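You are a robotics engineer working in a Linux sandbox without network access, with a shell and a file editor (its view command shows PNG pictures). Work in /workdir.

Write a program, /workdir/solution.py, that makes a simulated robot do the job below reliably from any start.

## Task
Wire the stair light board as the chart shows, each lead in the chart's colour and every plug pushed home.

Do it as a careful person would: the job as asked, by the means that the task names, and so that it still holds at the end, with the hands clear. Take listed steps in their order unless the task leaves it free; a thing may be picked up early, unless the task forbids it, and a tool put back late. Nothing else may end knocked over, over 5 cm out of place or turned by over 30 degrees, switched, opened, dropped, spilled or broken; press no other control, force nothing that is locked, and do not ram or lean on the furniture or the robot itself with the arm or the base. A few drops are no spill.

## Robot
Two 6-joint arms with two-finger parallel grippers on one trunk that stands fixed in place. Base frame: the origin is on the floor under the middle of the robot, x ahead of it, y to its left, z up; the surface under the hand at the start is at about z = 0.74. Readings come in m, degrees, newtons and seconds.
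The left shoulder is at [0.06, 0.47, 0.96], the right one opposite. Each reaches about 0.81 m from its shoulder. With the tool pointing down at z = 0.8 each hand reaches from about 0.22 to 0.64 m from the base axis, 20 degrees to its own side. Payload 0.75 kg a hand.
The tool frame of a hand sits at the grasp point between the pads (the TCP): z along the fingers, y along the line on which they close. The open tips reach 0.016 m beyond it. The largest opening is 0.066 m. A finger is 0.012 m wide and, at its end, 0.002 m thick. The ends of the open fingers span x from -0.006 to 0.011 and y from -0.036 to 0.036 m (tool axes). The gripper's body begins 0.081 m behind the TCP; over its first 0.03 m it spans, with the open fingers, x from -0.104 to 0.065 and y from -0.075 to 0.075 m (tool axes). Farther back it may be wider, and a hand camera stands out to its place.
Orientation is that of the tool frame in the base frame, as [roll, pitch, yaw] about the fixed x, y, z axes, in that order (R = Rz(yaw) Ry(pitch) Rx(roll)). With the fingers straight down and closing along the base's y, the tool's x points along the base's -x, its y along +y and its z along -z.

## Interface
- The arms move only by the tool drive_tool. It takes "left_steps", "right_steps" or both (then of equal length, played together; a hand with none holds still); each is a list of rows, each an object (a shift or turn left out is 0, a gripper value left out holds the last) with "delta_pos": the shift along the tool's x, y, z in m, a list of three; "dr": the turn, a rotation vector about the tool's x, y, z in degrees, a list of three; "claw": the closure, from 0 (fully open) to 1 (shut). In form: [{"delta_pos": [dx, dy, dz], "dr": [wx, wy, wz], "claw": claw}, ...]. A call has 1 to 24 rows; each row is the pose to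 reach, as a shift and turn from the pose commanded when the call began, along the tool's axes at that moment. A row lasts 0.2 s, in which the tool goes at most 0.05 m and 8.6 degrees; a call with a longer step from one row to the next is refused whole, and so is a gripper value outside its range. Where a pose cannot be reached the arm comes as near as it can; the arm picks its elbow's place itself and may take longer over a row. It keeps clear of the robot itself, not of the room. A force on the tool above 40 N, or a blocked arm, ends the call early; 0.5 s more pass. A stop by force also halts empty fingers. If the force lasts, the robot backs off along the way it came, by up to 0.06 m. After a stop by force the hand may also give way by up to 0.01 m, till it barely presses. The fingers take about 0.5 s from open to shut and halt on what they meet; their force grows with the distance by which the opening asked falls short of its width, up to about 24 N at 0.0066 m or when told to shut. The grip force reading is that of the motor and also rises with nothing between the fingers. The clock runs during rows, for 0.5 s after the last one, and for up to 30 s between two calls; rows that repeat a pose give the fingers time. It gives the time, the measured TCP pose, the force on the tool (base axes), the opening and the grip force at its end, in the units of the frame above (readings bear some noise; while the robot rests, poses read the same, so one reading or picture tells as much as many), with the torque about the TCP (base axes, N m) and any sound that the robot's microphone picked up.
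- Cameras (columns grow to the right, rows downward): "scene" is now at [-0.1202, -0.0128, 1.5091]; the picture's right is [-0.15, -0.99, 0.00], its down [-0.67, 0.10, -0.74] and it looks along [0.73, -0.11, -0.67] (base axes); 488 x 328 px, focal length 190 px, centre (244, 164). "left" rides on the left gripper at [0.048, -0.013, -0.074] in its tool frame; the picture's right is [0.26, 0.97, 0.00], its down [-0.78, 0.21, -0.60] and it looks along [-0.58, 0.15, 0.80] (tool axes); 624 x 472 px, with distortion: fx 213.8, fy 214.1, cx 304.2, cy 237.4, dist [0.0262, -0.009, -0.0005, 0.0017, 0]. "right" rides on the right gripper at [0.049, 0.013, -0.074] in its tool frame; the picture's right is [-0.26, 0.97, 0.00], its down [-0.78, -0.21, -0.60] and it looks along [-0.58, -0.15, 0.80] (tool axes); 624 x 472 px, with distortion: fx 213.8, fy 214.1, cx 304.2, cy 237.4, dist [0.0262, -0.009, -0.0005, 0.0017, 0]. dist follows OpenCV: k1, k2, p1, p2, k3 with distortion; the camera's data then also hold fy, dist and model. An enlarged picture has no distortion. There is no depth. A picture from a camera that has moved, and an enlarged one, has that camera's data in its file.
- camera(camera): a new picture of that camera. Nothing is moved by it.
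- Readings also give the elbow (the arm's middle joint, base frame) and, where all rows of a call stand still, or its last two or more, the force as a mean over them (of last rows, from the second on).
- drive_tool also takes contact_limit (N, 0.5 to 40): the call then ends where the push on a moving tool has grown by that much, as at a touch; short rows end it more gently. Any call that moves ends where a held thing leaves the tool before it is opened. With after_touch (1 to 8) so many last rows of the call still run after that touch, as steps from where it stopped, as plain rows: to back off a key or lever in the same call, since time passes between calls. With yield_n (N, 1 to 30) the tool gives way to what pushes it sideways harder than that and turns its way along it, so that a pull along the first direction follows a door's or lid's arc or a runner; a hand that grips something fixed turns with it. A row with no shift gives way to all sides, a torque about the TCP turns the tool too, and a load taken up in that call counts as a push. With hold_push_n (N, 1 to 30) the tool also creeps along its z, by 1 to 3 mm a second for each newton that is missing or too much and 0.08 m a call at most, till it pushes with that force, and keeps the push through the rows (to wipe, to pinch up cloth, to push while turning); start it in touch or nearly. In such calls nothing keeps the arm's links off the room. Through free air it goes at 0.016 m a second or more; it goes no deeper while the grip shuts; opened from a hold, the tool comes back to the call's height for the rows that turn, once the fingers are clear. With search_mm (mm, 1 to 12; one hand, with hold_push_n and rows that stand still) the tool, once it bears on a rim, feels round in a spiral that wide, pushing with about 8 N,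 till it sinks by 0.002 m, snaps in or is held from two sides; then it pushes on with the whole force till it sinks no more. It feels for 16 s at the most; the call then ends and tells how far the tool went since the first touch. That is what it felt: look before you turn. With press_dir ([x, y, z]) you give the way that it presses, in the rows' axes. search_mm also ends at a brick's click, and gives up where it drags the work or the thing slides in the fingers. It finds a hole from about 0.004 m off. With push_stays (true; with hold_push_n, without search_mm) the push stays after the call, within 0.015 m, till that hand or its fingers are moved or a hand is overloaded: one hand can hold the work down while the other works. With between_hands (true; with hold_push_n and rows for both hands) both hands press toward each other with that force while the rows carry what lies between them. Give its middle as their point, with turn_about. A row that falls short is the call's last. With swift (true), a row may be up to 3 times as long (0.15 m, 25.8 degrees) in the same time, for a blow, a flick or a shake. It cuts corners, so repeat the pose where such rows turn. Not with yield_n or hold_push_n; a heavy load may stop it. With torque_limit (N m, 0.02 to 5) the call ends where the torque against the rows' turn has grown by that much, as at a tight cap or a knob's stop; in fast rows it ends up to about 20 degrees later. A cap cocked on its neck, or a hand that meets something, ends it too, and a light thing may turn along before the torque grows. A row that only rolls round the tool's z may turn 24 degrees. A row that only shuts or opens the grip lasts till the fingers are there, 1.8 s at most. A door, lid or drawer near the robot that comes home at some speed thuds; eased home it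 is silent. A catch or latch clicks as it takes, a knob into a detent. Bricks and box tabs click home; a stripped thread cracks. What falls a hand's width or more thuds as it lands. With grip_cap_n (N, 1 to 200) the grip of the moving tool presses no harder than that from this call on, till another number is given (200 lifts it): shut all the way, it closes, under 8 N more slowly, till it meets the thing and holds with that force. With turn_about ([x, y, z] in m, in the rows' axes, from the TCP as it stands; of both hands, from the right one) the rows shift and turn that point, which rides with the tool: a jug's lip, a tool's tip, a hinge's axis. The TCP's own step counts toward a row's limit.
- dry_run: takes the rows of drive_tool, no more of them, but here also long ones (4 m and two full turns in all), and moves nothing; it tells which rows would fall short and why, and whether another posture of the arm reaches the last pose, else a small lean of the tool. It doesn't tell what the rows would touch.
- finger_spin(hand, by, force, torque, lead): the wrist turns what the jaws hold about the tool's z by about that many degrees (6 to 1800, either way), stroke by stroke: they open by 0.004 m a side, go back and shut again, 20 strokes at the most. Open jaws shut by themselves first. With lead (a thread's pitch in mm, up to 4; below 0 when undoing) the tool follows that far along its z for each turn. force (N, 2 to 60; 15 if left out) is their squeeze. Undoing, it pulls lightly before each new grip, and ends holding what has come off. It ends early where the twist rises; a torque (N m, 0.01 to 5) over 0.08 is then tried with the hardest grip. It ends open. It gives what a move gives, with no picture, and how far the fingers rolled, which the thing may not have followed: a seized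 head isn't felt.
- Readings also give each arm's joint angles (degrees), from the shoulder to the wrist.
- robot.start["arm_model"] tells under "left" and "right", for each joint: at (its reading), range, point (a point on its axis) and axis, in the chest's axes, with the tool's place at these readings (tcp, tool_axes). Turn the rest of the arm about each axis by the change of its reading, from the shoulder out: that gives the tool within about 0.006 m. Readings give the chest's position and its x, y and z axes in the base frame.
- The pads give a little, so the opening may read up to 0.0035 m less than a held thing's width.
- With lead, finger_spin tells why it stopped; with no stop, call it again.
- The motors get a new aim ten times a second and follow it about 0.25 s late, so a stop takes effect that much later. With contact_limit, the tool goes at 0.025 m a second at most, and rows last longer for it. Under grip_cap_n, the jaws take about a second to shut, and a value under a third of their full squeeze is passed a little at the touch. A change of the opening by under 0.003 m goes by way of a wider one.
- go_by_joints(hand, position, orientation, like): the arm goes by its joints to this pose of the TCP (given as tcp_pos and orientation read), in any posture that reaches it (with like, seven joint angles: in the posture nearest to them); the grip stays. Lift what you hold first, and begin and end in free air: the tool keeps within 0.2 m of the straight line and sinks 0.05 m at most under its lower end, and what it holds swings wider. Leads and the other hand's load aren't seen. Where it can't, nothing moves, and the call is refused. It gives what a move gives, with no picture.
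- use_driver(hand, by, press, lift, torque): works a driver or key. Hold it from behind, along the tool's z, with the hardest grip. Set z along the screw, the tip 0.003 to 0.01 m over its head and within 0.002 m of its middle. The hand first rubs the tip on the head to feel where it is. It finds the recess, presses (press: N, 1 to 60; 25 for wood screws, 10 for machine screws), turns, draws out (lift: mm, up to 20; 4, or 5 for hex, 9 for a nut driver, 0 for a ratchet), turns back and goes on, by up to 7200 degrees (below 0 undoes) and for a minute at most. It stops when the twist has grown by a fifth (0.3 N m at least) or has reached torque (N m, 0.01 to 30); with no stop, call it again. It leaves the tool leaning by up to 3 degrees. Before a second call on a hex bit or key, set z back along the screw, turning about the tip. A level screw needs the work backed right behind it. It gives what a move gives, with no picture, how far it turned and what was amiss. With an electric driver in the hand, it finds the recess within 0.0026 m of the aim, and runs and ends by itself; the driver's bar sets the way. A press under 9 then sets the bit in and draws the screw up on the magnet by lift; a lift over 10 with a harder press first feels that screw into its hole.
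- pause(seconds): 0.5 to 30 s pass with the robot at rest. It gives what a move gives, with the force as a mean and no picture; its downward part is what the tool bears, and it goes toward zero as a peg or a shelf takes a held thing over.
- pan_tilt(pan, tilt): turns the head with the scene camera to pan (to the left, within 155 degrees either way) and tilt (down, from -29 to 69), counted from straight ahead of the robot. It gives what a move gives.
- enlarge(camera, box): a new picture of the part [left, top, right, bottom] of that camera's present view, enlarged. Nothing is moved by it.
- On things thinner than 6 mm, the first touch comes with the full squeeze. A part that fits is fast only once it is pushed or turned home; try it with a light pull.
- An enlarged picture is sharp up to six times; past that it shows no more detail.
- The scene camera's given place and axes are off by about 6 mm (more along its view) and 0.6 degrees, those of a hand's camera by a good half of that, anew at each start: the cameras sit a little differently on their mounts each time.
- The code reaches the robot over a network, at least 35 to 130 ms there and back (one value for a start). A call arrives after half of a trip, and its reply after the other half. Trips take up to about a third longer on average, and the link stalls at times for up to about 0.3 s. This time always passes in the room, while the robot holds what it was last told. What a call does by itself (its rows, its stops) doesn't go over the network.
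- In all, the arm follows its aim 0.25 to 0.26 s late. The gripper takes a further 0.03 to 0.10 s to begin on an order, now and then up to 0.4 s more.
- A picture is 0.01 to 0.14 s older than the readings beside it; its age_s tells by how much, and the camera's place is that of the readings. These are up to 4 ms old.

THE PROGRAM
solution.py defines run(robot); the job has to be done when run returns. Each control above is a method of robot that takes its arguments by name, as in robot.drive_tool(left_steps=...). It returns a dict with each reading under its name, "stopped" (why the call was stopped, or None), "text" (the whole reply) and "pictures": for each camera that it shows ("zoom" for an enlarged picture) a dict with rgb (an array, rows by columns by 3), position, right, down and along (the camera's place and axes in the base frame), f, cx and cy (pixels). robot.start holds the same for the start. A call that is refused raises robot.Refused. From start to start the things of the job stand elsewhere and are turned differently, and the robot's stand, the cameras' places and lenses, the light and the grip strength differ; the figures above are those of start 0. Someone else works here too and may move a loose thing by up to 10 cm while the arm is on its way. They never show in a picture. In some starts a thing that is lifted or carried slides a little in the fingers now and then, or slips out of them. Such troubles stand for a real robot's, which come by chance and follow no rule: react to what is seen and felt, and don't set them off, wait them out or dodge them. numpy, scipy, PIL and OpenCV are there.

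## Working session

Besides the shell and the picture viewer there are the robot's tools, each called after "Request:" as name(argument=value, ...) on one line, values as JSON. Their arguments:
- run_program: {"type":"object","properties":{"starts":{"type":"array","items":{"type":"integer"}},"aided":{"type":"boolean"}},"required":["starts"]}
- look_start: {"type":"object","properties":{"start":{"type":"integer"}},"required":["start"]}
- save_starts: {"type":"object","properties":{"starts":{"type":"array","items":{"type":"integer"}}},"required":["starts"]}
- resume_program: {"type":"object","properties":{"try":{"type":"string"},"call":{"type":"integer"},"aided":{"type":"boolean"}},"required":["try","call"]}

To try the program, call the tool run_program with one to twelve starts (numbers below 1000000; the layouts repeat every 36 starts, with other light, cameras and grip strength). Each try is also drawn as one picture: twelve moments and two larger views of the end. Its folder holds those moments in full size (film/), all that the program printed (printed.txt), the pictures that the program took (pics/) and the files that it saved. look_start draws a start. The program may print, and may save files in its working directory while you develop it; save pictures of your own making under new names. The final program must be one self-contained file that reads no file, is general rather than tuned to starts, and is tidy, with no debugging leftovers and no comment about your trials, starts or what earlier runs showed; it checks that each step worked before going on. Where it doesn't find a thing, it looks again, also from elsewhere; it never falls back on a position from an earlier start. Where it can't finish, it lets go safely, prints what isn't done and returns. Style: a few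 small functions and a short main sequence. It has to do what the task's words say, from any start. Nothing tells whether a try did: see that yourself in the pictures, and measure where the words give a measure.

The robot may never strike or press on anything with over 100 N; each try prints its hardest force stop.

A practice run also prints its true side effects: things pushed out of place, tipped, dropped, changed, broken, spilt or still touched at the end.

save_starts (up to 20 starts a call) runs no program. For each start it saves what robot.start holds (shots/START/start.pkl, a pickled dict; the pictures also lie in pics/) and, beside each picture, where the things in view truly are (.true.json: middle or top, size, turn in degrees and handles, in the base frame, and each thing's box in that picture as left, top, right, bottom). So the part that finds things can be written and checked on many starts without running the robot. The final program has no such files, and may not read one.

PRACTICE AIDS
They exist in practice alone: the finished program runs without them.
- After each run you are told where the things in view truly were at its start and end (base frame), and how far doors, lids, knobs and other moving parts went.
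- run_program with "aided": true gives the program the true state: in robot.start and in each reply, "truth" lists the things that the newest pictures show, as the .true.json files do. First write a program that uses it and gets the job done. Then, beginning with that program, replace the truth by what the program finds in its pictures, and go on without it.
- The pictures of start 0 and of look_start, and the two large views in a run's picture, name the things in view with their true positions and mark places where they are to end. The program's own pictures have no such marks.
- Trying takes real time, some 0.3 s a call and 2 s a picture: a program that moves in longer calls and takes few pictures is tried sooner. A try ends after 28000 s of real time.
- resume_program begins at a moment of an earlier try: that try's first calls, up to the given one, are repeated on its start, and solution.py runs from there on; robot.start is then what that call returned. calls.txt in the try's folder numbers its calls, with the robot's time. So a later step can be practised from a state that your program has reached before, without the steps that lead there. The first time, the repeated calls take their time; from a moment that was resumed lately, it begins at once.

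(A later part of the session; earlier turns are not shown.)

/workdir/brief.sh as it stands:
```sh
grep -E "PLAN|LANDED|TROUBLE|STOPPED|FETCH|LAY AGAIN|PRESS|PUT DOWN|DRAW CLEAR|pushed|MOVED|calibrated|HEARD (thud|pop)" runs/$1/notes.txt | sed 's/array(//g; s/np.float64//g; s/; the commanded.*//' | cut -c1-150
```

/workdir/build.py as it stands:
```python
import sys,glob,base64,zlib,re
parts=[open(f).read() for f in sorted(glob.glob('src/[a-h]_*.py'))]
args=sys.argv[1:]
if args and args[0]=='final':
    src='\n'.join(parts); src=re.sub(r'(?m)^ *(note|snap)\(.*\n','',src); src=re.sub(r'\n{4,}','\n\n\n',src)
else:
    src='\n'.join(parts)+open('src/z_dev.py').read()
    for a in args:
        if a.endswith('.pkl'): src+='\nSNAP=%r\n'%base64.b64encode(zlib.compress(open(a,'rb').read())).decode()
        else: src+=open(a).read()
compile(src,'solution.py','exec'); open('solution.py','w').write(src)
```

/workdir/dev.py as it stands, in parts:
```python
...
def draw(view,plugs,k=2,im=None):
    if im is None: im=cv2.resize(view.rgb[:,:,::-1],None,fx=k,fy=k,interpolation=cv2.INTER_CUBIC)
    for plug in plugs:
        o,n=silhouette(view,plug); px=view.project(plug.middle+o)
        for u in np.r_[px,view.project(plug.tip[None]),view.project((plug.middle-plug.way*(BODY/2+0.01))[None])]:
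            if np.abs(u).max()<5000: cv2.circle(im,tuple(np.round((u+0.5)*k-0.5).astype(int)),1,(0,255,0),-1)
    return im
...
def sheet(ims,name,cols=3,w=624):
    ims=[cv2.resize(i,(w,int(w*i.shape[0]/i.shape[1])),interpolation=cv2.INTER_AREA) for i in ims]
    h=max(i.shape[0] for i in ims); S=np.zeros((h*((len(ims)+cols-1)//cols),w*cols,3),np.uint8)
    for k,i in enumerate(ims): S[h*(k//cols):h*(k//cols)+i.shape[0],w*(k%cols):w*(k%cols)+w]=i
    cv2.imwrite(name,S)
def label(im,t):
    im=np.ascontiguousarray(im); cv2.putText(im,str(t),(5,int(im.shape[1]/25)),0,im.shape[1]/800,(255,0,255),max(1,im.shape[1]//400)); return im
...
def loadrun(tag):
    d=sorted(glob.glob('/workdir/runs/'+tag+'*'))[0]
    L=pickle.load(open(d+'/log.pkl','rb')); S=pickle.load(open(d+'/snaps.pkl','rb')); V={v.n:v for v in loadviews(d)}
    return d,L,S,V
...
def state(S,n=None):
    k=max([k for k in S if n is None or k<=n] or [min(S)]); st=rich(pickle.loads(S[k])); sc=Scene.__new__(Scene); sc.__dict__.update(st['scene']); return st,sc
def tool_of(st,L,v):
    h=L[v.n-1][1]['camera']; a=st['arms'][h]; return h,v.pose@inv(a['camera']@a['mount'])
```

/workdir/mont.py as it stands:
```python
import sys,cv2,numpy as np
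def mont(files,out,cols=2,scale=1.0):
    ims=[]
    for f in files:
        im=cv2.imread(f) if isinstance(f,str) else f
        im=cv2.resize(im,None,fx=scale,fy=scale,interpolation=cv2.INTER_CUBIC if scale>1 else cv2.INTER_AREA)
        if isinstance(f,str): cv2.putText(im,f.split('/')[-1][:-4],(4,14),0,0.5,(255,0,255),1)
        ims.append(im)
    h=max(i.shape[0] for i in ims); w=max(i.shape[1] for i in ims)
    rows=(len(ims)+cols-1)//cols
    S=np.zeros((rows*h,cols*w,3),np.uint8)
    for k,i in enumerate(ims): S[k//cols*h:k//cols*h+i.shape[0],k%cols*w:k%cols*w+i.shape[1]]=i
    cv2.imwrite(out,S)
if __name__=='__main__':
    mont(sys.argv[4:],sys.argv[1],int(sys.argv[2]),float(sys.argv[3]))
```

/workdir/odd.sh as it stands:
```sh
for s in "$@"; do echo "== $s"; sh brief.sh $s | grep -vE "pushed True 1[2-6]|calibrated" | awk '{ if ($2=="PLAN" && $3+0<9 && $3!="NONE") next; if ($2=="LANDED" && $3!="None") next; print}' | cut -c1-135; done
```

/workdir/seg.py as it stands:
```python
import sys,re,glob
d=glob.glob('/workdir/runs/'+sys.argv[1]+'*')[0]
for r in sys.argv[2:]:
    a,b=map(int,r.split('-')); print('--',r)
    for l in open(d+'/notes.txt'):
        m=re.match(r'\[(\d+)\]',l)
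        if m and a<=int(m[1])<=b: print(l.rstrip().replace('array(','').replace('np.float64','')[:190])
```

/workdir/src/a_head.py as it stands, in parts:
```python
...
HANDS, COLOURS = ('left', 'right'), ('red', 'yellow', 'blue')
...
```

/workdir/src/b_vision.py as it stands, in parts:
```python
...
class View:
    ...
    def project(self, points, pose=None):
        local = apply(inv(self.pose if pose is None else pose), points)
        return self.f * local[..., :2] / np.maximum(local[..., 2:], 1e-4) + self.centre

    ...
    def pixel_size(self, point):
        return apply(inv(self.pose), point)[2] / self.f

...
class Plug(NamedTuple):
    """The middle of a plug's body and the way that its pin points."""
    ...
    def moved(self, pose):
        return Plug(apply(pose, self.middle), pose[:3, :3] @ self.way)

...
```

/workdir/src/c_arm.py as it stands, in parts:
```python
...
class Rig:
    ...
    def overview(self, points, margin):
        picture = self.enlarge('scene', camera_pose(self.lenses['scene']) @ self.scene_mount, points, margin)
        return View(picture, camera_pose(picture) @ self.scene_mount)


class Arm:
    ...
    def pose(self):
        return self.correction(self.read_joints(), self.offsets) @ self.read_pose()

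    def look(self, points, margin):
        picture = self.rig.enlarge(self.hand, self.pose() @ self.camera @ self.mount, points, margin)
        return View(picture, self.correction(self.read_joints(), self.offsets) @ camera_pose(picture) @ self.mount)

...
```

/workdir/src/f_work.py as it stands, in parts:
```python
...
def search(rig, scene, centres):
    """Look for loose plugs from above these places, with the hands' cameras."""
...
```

```bash
cd /workdir && python3 seg.py 030_start23 170-212; python3 seg.py 030_start30 528-562; cat t25.py
```

```text
-- 170-212
[170] snap 9 loose 3 standing 3 home t 315.9
[170] LANDED ([-20.2, -81.2,   6. ]), (115.5), (130.0))
[170] PLAN 2.0 left [0.305 0.049 0.781] th80 g0 (0.2) -> supply N b55 sw-30 (1.2)
[173] locate [2.1 0.7 0.4] [ 0.8   0.6  -0.03] 0.97 TRUE d[-169.  -25.   -6.] z0.788 tilt 0/88
[175] at grasp [-1.  -0.1 -0.6]
[176] gripped 0.0106 [ 8.1  0.  11.6] th 80 piv [ 5.7 -0.1]
[180] held [ 7.1  0.3 13.6] th 68 piv [ 5.4 -1.1] [0.73, 0.71, 0.73, 0.15, 0.44, 0.74, 0.76] TRUE d[-173.   34.   21.] z0.788 tilt 0/13
[180] socket [ 0.3 -0.3 -0.4] 1.0 tip [ 2.1 -8.3  8.9]
[181] over [-0.8 -1.6  2.5] [ 0.3  1.  -0. ]
[182] set in [-0.5 -0.8 -2.7] TRUE d[-175.   41.   10.] z0.788 tilt 0/13
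[187] vaulted 2.0
[188] held [ 7.3  0.2 13. ] th 71 piv [ 5.4 -0.8] [0.8, 0.78, 0.78, 0.85, 0.83, 0.83] TRUE d[-175.   50.   10.] z0.788 tilt 0/16
[188] stood [-1.   8.7 -2.2] 16.0
[189] pull 2 [0.2 0.2 3. ] [4.0, -4.0, -7.7]
[190] pull 5 [-0.  -1.1  8.5] [2.5, -2.3, -7.3]
[191] pull 8 [ 0.1 -2.1 17.3] [1.3, -2.4, -6.8]
[193] held [ 7.1  0.3 13.4] th 69 piv [ 5.4 -1. ] [0.74, 0.72, 0.7, 0.12, 0.21, 0.65, 0.74] TRUE d[-175.   41.   23.] z0.788 tilt 0/14
[193] socket [ 0.  -0.1  0. ] 1.0 tip [-0.8 -0.8 10.4]
[194] over [-0.  -1.3  2.5] [ 0.2  1.  -0. ]
[195] set in [ 0.1 -1.4 -2.1] TRUE d[-174.   40.   11.] z0.788 tilt 0/14
[196] set in [-0.  -0.9 -2.6] TRUE d[-175.   40.   10.] z0.788 tilt 0/14
[201] vaulted 2.6
[202] held [ 7.3  0.1 12.9] th 71 piv [ 5.4 -0.7] [0.85, 0.83, 0.83, 0.89, 0.87, 0.87] TRUE d[-175.   48.   10.] z0.788 tilt 0/16
[202] stood [-0.7  7.7 -2.1] 16.0
[203] pull 2 [ 0.  -0.2  3.3] [3.5, -4.9, -7.5]
[204] pull 5 [0.4 0.4 7.6] [1.1, -2.9, -6.3]
[205] pull 8 [ 1.2 -1.  16. ] [2.1, -2.3, -6.6]
[207] held [ 7.1  0.3 13.5] th 68 piv [ 5.4 -1. ] [0.74, 0.72, 0.72, 0.13, 0.14, 0.63, 0.74] TRUE d[-175.   41.   23.] z0.788 tilt 0/13
[207] socket [ 0.  -0.1 -0.1] 1.0 tip [-1.  -1.8 11.1]
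[210] over [-1. -1.  2.] [ 0.2  1.  -0. ]
[211] set in [ 0.1 -0.9 -2.3] TRUE d[-174.   41.   10.] z0.788 tilt 0/13
[212] set in [ 0.1 -0.9 -2.3] TRUE d[-174.   41.   10.] z0.788 tilt 0/13
-- 528-562
[531] at grasp [ 0.2 -0.7 -0.6]
[532] gripped 0.0107 [ 7.3  0.  11.6] th 80 piv [ 5.  -0.3]
[536] held [ 7.8  0.2 15. ] th 68 piv [ 6.6 -2.2] [0.69, 0.67, 0.5, 0.35, 0.47, 0.76, 0.76] TRUE d[ 6. -7. -2.] z0.811 tilt 27/13
[536] socket [-0.  -0.5 -1.3] 1.0 tip [ 4.6 -7.   8.4]
[538] over [ 0.1 -0.2  2.5] [-0.1  1.  -0. ]
[539] set in [-0.2 -1.  -2.5] TRUE d[ 6. -6. -2.] z0.800 tilt 27/13
[544] vaulted 2.1
[545] held [ 8.   0.1 14.6] th 71 piv [ 6.5 -2.1] [0.84, 0.83, 0.82, 0.89, 0.87, 0.87] TRUE d[ 6. -5. -3.] z0.800 tilt 27/16
[545] stood [-4.2  7.5 -2.8] 16.0
[546] pull 2 [0.9 0.3 3.6] [7.8, -3.9, -6.9]
[547] pull 5 [-0.4 -0.5  9.1] [3.1, -3.6, -6.1]
[548] pull 8 [ 1.6 -1.4 20.1] [3.2, -2.7, -5.7]
[550] held [ 8.   0.  14.7] th 70 piv [ 6.6 -2. ] [0.67, 0.65, 0.65, 0.23, 0.19, 0.59, 0.67] TRUE d[ 5. -6. -3.] z0.813 tilt 27/15
[550] socket [-0.1  0.1 -0.2] 1.0 tip [-1.6 -1.1 10.5]
[551] over [-0.5 -1.5  2.4] [-0.1  1.  -0. ]
[552] set in [ 0.1 -1.3 -2.6] TRUE d[ 6. -5. -3.] z0.800 tilt 27/15
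[557] vaulted 2.6
[558] held [ 7.9  0.1 14.7] th 70 piv [ 6.5 -2.1] [0.87, 0.85, 0.87, 0.93, 0.91, 0.91] TRUE d[ 5. -6. -2.] z0.800 tilt 27/15
[558] stood [-3.3  6.5 -2.7] 15.0
[559] pull 2 [-0.8 -0.1  3. ] [5.3, -3.2, -7.2]
[560] pull 5 [ 0.9 -1.4 10.3] [1.2, -0.7, -6.3]
[561] pull 8 [ 1.5 -2.2 21. ] [3.9, -2.7, -6.2]
exec(open('dev.py').read())
tag=sys.argv[1]; d,L,S,V=loadrun(tag); st,sc=state(S)
for rng in sys.argv[2:]:
    a,b=map(int,rng.split('-')); print('---',rng)
    for n in range(a,b+1):
        name,k,r,cmd=L[n-1]
        h=[x for x in HANDS if x+'_steps' in k]
        if not h: print(n,name); continue
        h=h[0]; off=st['arms'][h]['offsets']
        q=np.radians(np.delete(r[h+'_joint angles'],2)); P=forward(h,q+off)@inv(forward(h,q))@rpose(r,h)
        c=L[min(n,len(L)-1)][3][h]
        print(n,h[0],len(k[h+'_steps']),'pad',(apply(inv(sc.board)@P,PAD)*1000).round(),'F',np.round(r[h+'_force']),'q',np.degrees(q).round(),'lag',np.degrees(q-c).round(1),'w',r[h+'_width'],(r['stopped'] or '')[:60],'OOR' if 'out of reach' in r['text'] else '')
```

```bash
cd /workdir && cat > t53.py <<'E'
exec(open('dev.py').read())
import re
ims=[]
for a in sys.argv[1:]:
    tag,ns=a.split(':'); d,L,S,V=loadrun(tag); N=open(d+'/notes.txt').read()
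    for n in map(int,ns.split(',')):
        st,sc=state(S,n); v=V[n]; h,T=tool_of(st,L,v)
        m=re.search(r'\[%d\] held \[(.*?)\] th (\S+)'%n,N); th=np.radians(float(m[2]))
        p=Plug(np.array(m[1].split(),float)/1000,np.array([np.sin(th),0,np.cos(th)])).moved(T)
        ims.append(label(draw(v,[p]),tag[4:]+' %d'%n))
sheet(ims,'v/a.png',3,620)
E
python3 t53.py 030_start23:180,188 030_start30:536,545 030_start13:374,381
```

```text
(no output)
```

View /workdir/v/a.png

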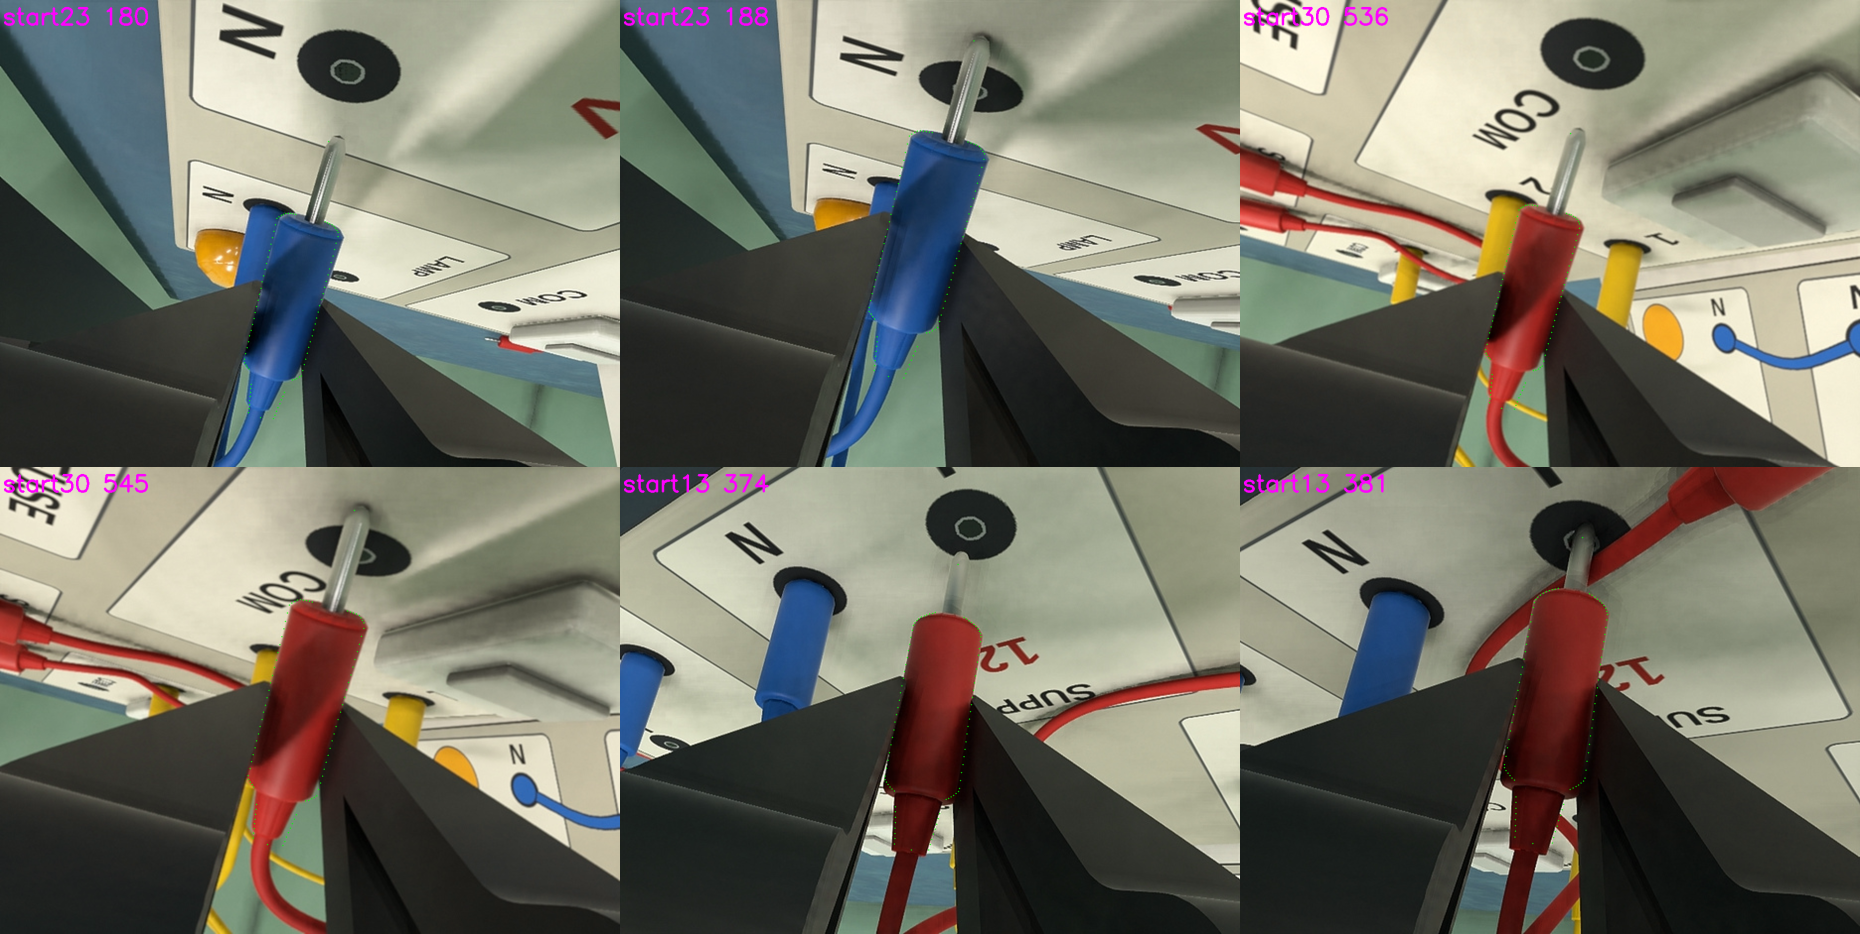

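```bash
cd /workdir && cat > src/x_side.py <<'E'
MAXTROUBLE, MAXCALLS = 7, 520
_see_held = see_held
def see_held(arm, colour, hole, *guesses):
    plug = arm.held.moved(arm.pose()); points = [plug.middle - 0.025 * plug.way, plug.tip, hole]
    arm.rig.arms[HANDS[arm.hand == 'left']].look(points, 0.012)
    if not guesses: arm.rig.overview(points, 0.012)
    return _see_held(arm, colour, hole, *guesses)
E
python3 build.py src/x_side.py
```

```text
(no output)
```

Request:
run_program(starts=[23,20,27,21], aided=true)

```text
start 23: the program ran to its end; ended at 846 s after 529 calls; force stops 0; side effects: none; picture: runs/031_start23/film.png
truly, at the start (base frame, m): red lead middle [0.533, 0.243, 0.743]; red plug middle [0.461, 0.285, 0.746], turned -105.0 degrees; red plug middle [0.45, 0.244, 0.746], turned -105.0 degrees; red lead middle [0.587, -0.291, 0.743]; red plug middle [0.527, -0.284, 0.746], turned -77.0 degrees; red plug middle [0.536, -0.325, 0.746], turned -78.0 degrees; yellow lead middle [0.368, 0.277, 0.743]; yellow plug middle [0.291, 0.286, 0.746], turned -91.0 degrees; yellow plug middle [0.29, 0.244, 0.746], turned -91.0 degrees; yellow lead middle [0.439, -0.274, 0.743]; yellow plug middle [0.379, -0.216, 0.746], turned -119.0 degrees; yellow plug middle [0.358, -0.252, 0.746], turned -119.0 degrees; red lead middle [0.457, 0.306, 0.743]; red plug middle [0.391, 0.332, 0.746], turned -117.0 degrees; red plug middle [0.372, 0.295, 0.746], turned -117.0 degrees; blue lead middle [0.476, -0.368, 0.743]
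truly, at the end (base frame, m): red lead middle [0.388, 0.131, 0.844]; red plug middle [0.414, 0.154, 0.788], turned -137.0 degrees; red plug middle [0.349, 0.179, 0.788], turned -125.0 degrees; red lead middle [0.421, -0.113, 0.82]; red plug middle [0.392, -0.105, 0.789], turned -44.0 degrees; red plug middle [0.427, -0.182, 0.755], turned -25.0 degrees; yellow lead middle [0.459, 0.025, 0.833]; yellow plug middle [0.43, 0.08, 0.789], turned -145.0 degrees; yellow plug middle [0.42, -0.036, 0.789], turned 2.0 degrees; yellow lead middle [0.506, 0.016, 0.842]; yellow plug middle [0.478, 0.076, 0.789], turned -159.0 degrees; yellow plug middle [0.467, -0.04, 0.789], turned -34.0 degrees; red lead middle [0.272, 0.097, 0.848]; red plug middle [0.295, 0.056, 0.789], turned -152.0 degrees; red plug middle [0.301, 0.128, 0.789], turned -14.0 degrees; blue lead middle [0.285, -0.019, 0.863]
~~~~~~~~^^^^^^^^^^^^^^^^^^
  File "solution.py", line 1666, in lay_wire
    snap(rig, scene)
    ~~~~^^^^^^^^^^^^
  File "solution.py", line 1751, in snap
    if sum('TROUBLE' in n for n in NOTES) >= MAXTROUBLE or len(LOG) > MAXCALLS: raise SystemError('dev limit')
                                                                                ^^^^^^^^^^^^^^^^^^^^^^^^^^^^^^
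SystemError: dev limit

1 troubles 529 calls 1736 s

start 20: the program ran to its end; ended at 756 s after 530 calls; force stops 0; side effects: none; picture: runs/031_start20/film.png
truly, at the start (base frame, m): red lead middle [0.374, 0.296, 0.743]; red plug middle [0.29, 0.3, 0.746], turned -78.0 degrees; red plug middle [0.299, 0.259, 0.746], turned -78.0 degrees; red lead middle [0.356, -0.18, 0.743]; red plug middle [0.273, -0.195, 0.746], turned -65.0 degrees; red plug middle [0.291, -0.233, 0.746], turned -65.0 degrees; yellow lead middle [0.457, 0.351, 0.743]; yellow plug middle [0.379, 0.38, 0.746], turned -96.0 degrees; yellow plug middle [0.374, 0.339, 0.746], turned -96.0 degrees; yellow lead middle [0.532, -0.208, 0.743]; yellow plug middle [0.454, -0.178, 0.746], turned -96.0 degrees; red lead middle [0.458, 0.43, 0.743]; red plug middle [0.389, 0.478, 0.746], turned -110.0 degrees; red plug middle [0.375, 0.438, 0.746], turned -110.0 degrees; blue lead middle [0.423, -0.383, 0.743]; blue plug middle [0.34, -0.37, 0.746], turned -85.0 degrees
truly, at the end (base frame, m): red lead middle [0.224, 0.111, 0.843]; red plug middle [0.239, 0.058, 0.789], turned 165.0 degrees; red plug middle [0.237, 0.131, 0.789], turned -40.0 degrees; red lead middle [0.356, -0.18, 0.743]; red plug middle [0.273, -0.195, 0.746], turned -65.0 degrees; yellow lead middle [0.452, 0.041, 0.844]; yellow plug middle [0.418, 0.097, 0.789], turned -146.0 degrees; yellow plug middle [0.42, -0.018, 0.789], turned 7.0 degrees; yellow lead middle [0.4, 0.042, 0.802]; yellow plug middle [0.321, 0.106, 0.782], turned -112.0 degrees; yellow plug middle [0.372, -0.019, 0.789], turned -26.0 degrees; red lead middle [0.458, 0.43, 0.743]; red plug middle [0.389, 0.478, 0.746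], turned -110.0 degrees; red plug middle [0.375, 0.438, 0.746], turned -110.0 degrees; blue lead middle [0.245, -0.02, 0.858]; blue plug middle [0.241, -0.059, 0.789], turned -74.0 degrees
blue lead: the right hand fell short of its aim
blue lead: the right hand fell short of its aim
blue lead: the right hand fell short of its aim
blue lead: the fingers cannot get at the blue plug
blue lead: the right hand fell short of its aim
blue lead: the right hand fell short of its aim
~~~~~~~~^^^^^^^^^^^^^^^^^^
  File "solution.py", line 1666, in lay_wire
    snap(rig, scene)
    ~~~~^^^^^^^^^^^^
  File "solution.py", line 1751, in snap
    if sum('TROUBLE' in n for n in NOTES) >= MAXTROUBLE or len(LOG) > MAXCALLS: raise SystemError('dev limit')
                                                                                ^^^^^^^^^^^^^^^^^^^^^^^^^^^^^^
SystemError: dev limit

7 troubles 530 calls 1521 s

start 27: the program ran to its end; ended at 772 s after 522 calls; force stops 0; side effects: none; picture: runs/031_start27/film.png
truly, at the start (base frame, m): red lead middle [0.448, 0.195, 0.743]; red plug middle [0.373, 0.233, 0.746], turned -102.0 degrees; red plug middle [0.365, 0.192, 0.746], turned -102.0 degrees; red lead middle [0.495, -0.387, 0.743]; red plug middle [0.442, -0.322, 0.746], turned -127.0 degrees; red plug middle [0.417, -0.356, 0.746], turned -127.0 degrees; yellow lead middle [0.43, 0.333, 0.743]; yellow plug middle [0.347, 0.321, 0.746], turned -67.0 degrees; yellow plug middle [0.364, 0.282, 0.746], turned -67.0 degrees; yellow lead middle [0.328, -0.313, 0.743]; yellow plug middle [0.265, -0.257, 0.746], turned -117.0 degrees; yellow plug middle [0.246, -0.295, 0.746], turned -117.0 degrees; red lead middle [0.506, 0.365, 0.743]; red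 plug middle [0.44, 0.417, 0.746], turned -114.0 degrees; red plug middle [0.424, 0.379, 0.746], turned -113.0 degrees; blue lead middle [0.45, -0.401, 0.744]
truly, at the end (base frame, m): red lead middle [0.324, 0.084, 0.856]; red plug middle [0.294, 0.12, 0.795], turned 154.0 degrees; red plug middle [0.359, 0.099, 0.789], turned -133.0 degrees; red lead middle [0.475, -0.414, 0.743]; red plug middle [0.44, -0.324, 0.746], turned -142.0 degrees; red plug middle [0.378, -0.427, 0.746], turned -98.0 degrees; yellow lead middle [0.464, -0.029, 0.84]; yellow plug middle [0.43, 0.027, 0.788], turned -131.0 degrees; yellow plug middle [0.43, -0.089, 0.789], turned 0.0 degrees; yellow lead middle [0.395, -0.029, 0.855]; yellow plug middle [0.382, -0.089, 0.789], turned -24.0 degrees; yellow plug middle [0.382, 0.027, 0.789], turned -37.0 degrees; red lead middle [0.23, 0.022, 0.852]; red plug middle [0.25, 0.064, 0.789], turned -175.0 degrees; red plug middle [0.25, -0.009, 0.789], turned 108.0 degrees; blue lead middle [0.252, -0.057, 0.833]
~~~~~~~~^^^^^^^^^^^^^^^^^^
  File "solution.py", line 1666, in lay_wire
    snap(rig, scene)
    ~~~~^^^^^^^^^^^^
  File "solution.py", line 1751, in snap
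    if sum('TROUBLE' in n for n in NOTES) >= MAXTROUBLE or len(LOG) > MAXCALLS: raise SystemError('dev limit')
                                                                                ^^^^^^^^^^^^^^^^^^^^^^^^^^^^^^
SystemError: dev limit

1 troubles 522 calls 1698 s

start 21: the program ran to its end; ended at 766 s after 533 calls; force stops 1, the hardest at 40 N; side effects: none; picture: runs/031_start21/film.png
truly, at the start (base frame, m): red lead middle [0.627, 0.099, 0.743]; red plug middle [0.562, 0.152, 0.746], turned -115.0 degrees; red plug middle [0.544, 0.114, 0.746], turned -115.0 degrees; red lead middle [0.519, -0.419, 0.743]; red plug middle [0.435, -0.418, 0.746], turned -76.0 degrees; red plug middle [0.445, -0.459, 0.746], turned -76.0 degrees; yellow lead middle [0.415, 0.141, 0.743]; yellow plug middle [0.35, 0.192, 0.746], turned -113.0 degrees; yellow plug middle [0.333, 0.154, 0.746], turned -113.0 degrees; yellow lead middle [0.423, -0.351, 0.743]; yellow plug middle [0.343, -0.326, 0.746], turned -92.0 degrees; yellow plug middle [0.341, -0.368, 0.746], turned -92.0 degrees; red lead middle [0.427, 0.281, 0.743]; red plug middle [0.357, 0.326, 0.746], turned -108.0 degrees; red plug middle [0.344, 0.286, 0.746], turned -108.0 degrees; blue plug middle [0.56, -0.517, 0.746], turned -66.0 degrees
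truly, at the end (base frame, m): red lead middle [0.627, 0.099, 0.743]; red plug middle [0.562, 0.152, 0.746], turned -115.0 degrees; red plug middle [0.544, 0.114, 0.746], turned -115.0 degrees; red lead middle [0.58, -0.272, 0.791]; red plug middle [0.513, -0.244, 0.789], turned -88.0 degrees; red plug middle [0.563, -0.367, 0.748], turned -35.0 degrees; yellow lead middle [0.563, -0.114, 0.839]; yellow plug middle [0.526, -0.055, 0.789], turned -161.0 degrees; yellow plug middle [0.532, -0.171, 0.789], turned -41.0 degrees; yellow lead middle [0.61, -0.108, 0.844]; yellow plug middle [0.574, -0.053, 0.789], turned -112.0 degrees; yellow plug middle [0.58, -0.169, 0.789], turned -59.0 degrees; red lead middle [0.372, -0.059, 0.827]; red plug middle [0.393, -0.025, 0.788], turned -155.0 degrees; red plug middle [0.396, -0.098, 0.789], turned 11.0 degrees; blue lead middle [0.401, -0.171, 0.865]
~~~~~~~~^^^^^^^^^^^^^^^^^^
  File "solution.py", line 1666, in lay_wire
    snap(rig, scene)
    ~~~~^^^^^^^^^^^^
  File "solution.py", line 1751, in snap
    if sum('TROUBLE' in n for n in NOTES) >= MAXTROUBLE or len(LOG) > MAXCALLS: raise SystemError('dev limit')
                                                                                ^^^^^^^^^^^^^^^^^^^^^^^^^^^^^^
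SystemError: dev limit

1 troubles 533 calls 1572 s
```

```bash
cd /workdir && cat > t54.py <<'E'
exec(open('dev.py').read())
import re
ims=[]
for tag in ('031_start23','031_start20','031_start27','031_start21'):
    d,L,S,V=loadrun(tag); N=open(d+'/notes.txt').read()
    ms=[m for m in re.finditer(r'\[(\d+)\] held \[(.*?)\] th (\S+)',N) if L[int(m[1])-2][1].get('camera')=='scene']
    for m in ms[1::max(1,len(ms)//4)][:4]:
        n=int(m[1]); st,sc=state(S,n); v=V[n]; h,T=tool_of(st,L,v); th=np.radians(float(m[3]))
        p=Plug(np.array(m[2].split(),float)/1000,np.array([np.sin(th),0,np.cos(th)])).moved(T)
        for w in (V[n-2],V[n-1]):
            c=w.project(p.middle); r=0.045/w.pixel_size(p.middle); k=110/r
            ims.append(label(cv2.warpAffine(w.rgb[:,:,::-1],np.array([[k,0,110-c[0]*k],[0,k,110-c[1]*k]]),(220,220),flags=cv2.INTER_CUBIC),''))
sheet(ims,'v/a.png',8,220)
E
python3 t54.py; sh odd.sh 031_start20 031_start27 031_start21 031_start23
```

```text
== 031_start20
[164] TROUBLE the right hand fell short of its aim
[180] PRESS 1.1 right [0.235 0.016 0.792] th30 g90 (1.1)
[239] TROUBLE the right hand fell short of its aim
[255] PRESS 5.8 right [ 0.237 -0.057  0.792] th30 g90 (5.8)
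[269] TROUBLE the right hand fell short of its aim
[285] PRESS 6.6 right [ 0.237 -0.057  0.792] th35 g90 (6.6)
[294] TROUBLE the fingers cannot get at the blue plug
[302] PRESS 6.6 right [ 0.237 -0.057  0.792] th35 g90 (6.6)
[316] TROUBLE the right hand fell short of its aim
[332] PRESS 6.8 right [ 0.237 -0.057  0.792] th40 g90 (6.8)
[349] TROUBLE the right hand fell short of its aim
[365] PRESS 7.0 right [ 0.237 -0.057  0.792] th40 g90 (7.0)
[388] pushed False 13.2
    if sum('TROUBLE' in n for n in NOTES) >= MAXTROUBLE or len(LOG) > MAXCALLS: raise SystemError('dev limit')
== 031_start27
[510] pushed False 9.6
    if sum('TROUBLE' in n for n in NOTES) >= MAXTROUBLE or len(LOG) > MAXCALLS: raise SystemError('dev limit')
== 031_start21
[354] LAY AGAIN 6.4 left [ 0.395 -0.028  0.792] th35 g90 (0.2) -> fuse IN b35 sw0 (6.1) L[-130.   22.]
[378] STOPPED stopped in row 1 (left hand): the arm was blocked
[379] STOPPED stopped in row 5 (left hand): the force on the tool passed its limit at 40 N (the readings are from after the stop)
[379] HEARD pop
[404] pushed False 10.5
[416] PRESS 0.2 left [ 0.395 -0.028  0.792] th35 g90 (0.2)
[440] PLAN 9.9 right [0.494 0.003 0.783] th60 g8 (7.6) -> supply L b55 sw-30 (2.1)
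    if sum('TROUBLE' in n for n in NOTES) >= MAXTROUBLE or len(LOG) > MAXCALLS: raise SystemError('dev limit')
== 031_start23
[468] PLAN 33.3 right [ 0.53  -0.289  0.746] th110 g0 (1.2) -> upstairs COM b55 sw-15 (3.8) L[241.  53.]
[468] FETCH 1.2 right [ 0.53  -0.289  0.746] th110 g0 (1.2)
[474] PUT DOWN 2.5 right [ 0.42  -0.331  0.746] th110 g0 (0.7)
    if sum('TROUBLE' in n for n in NOTES) >= MAXTROUBLE or len(LOG) > MAXCALLS: raise SystemError('dev limit')
```

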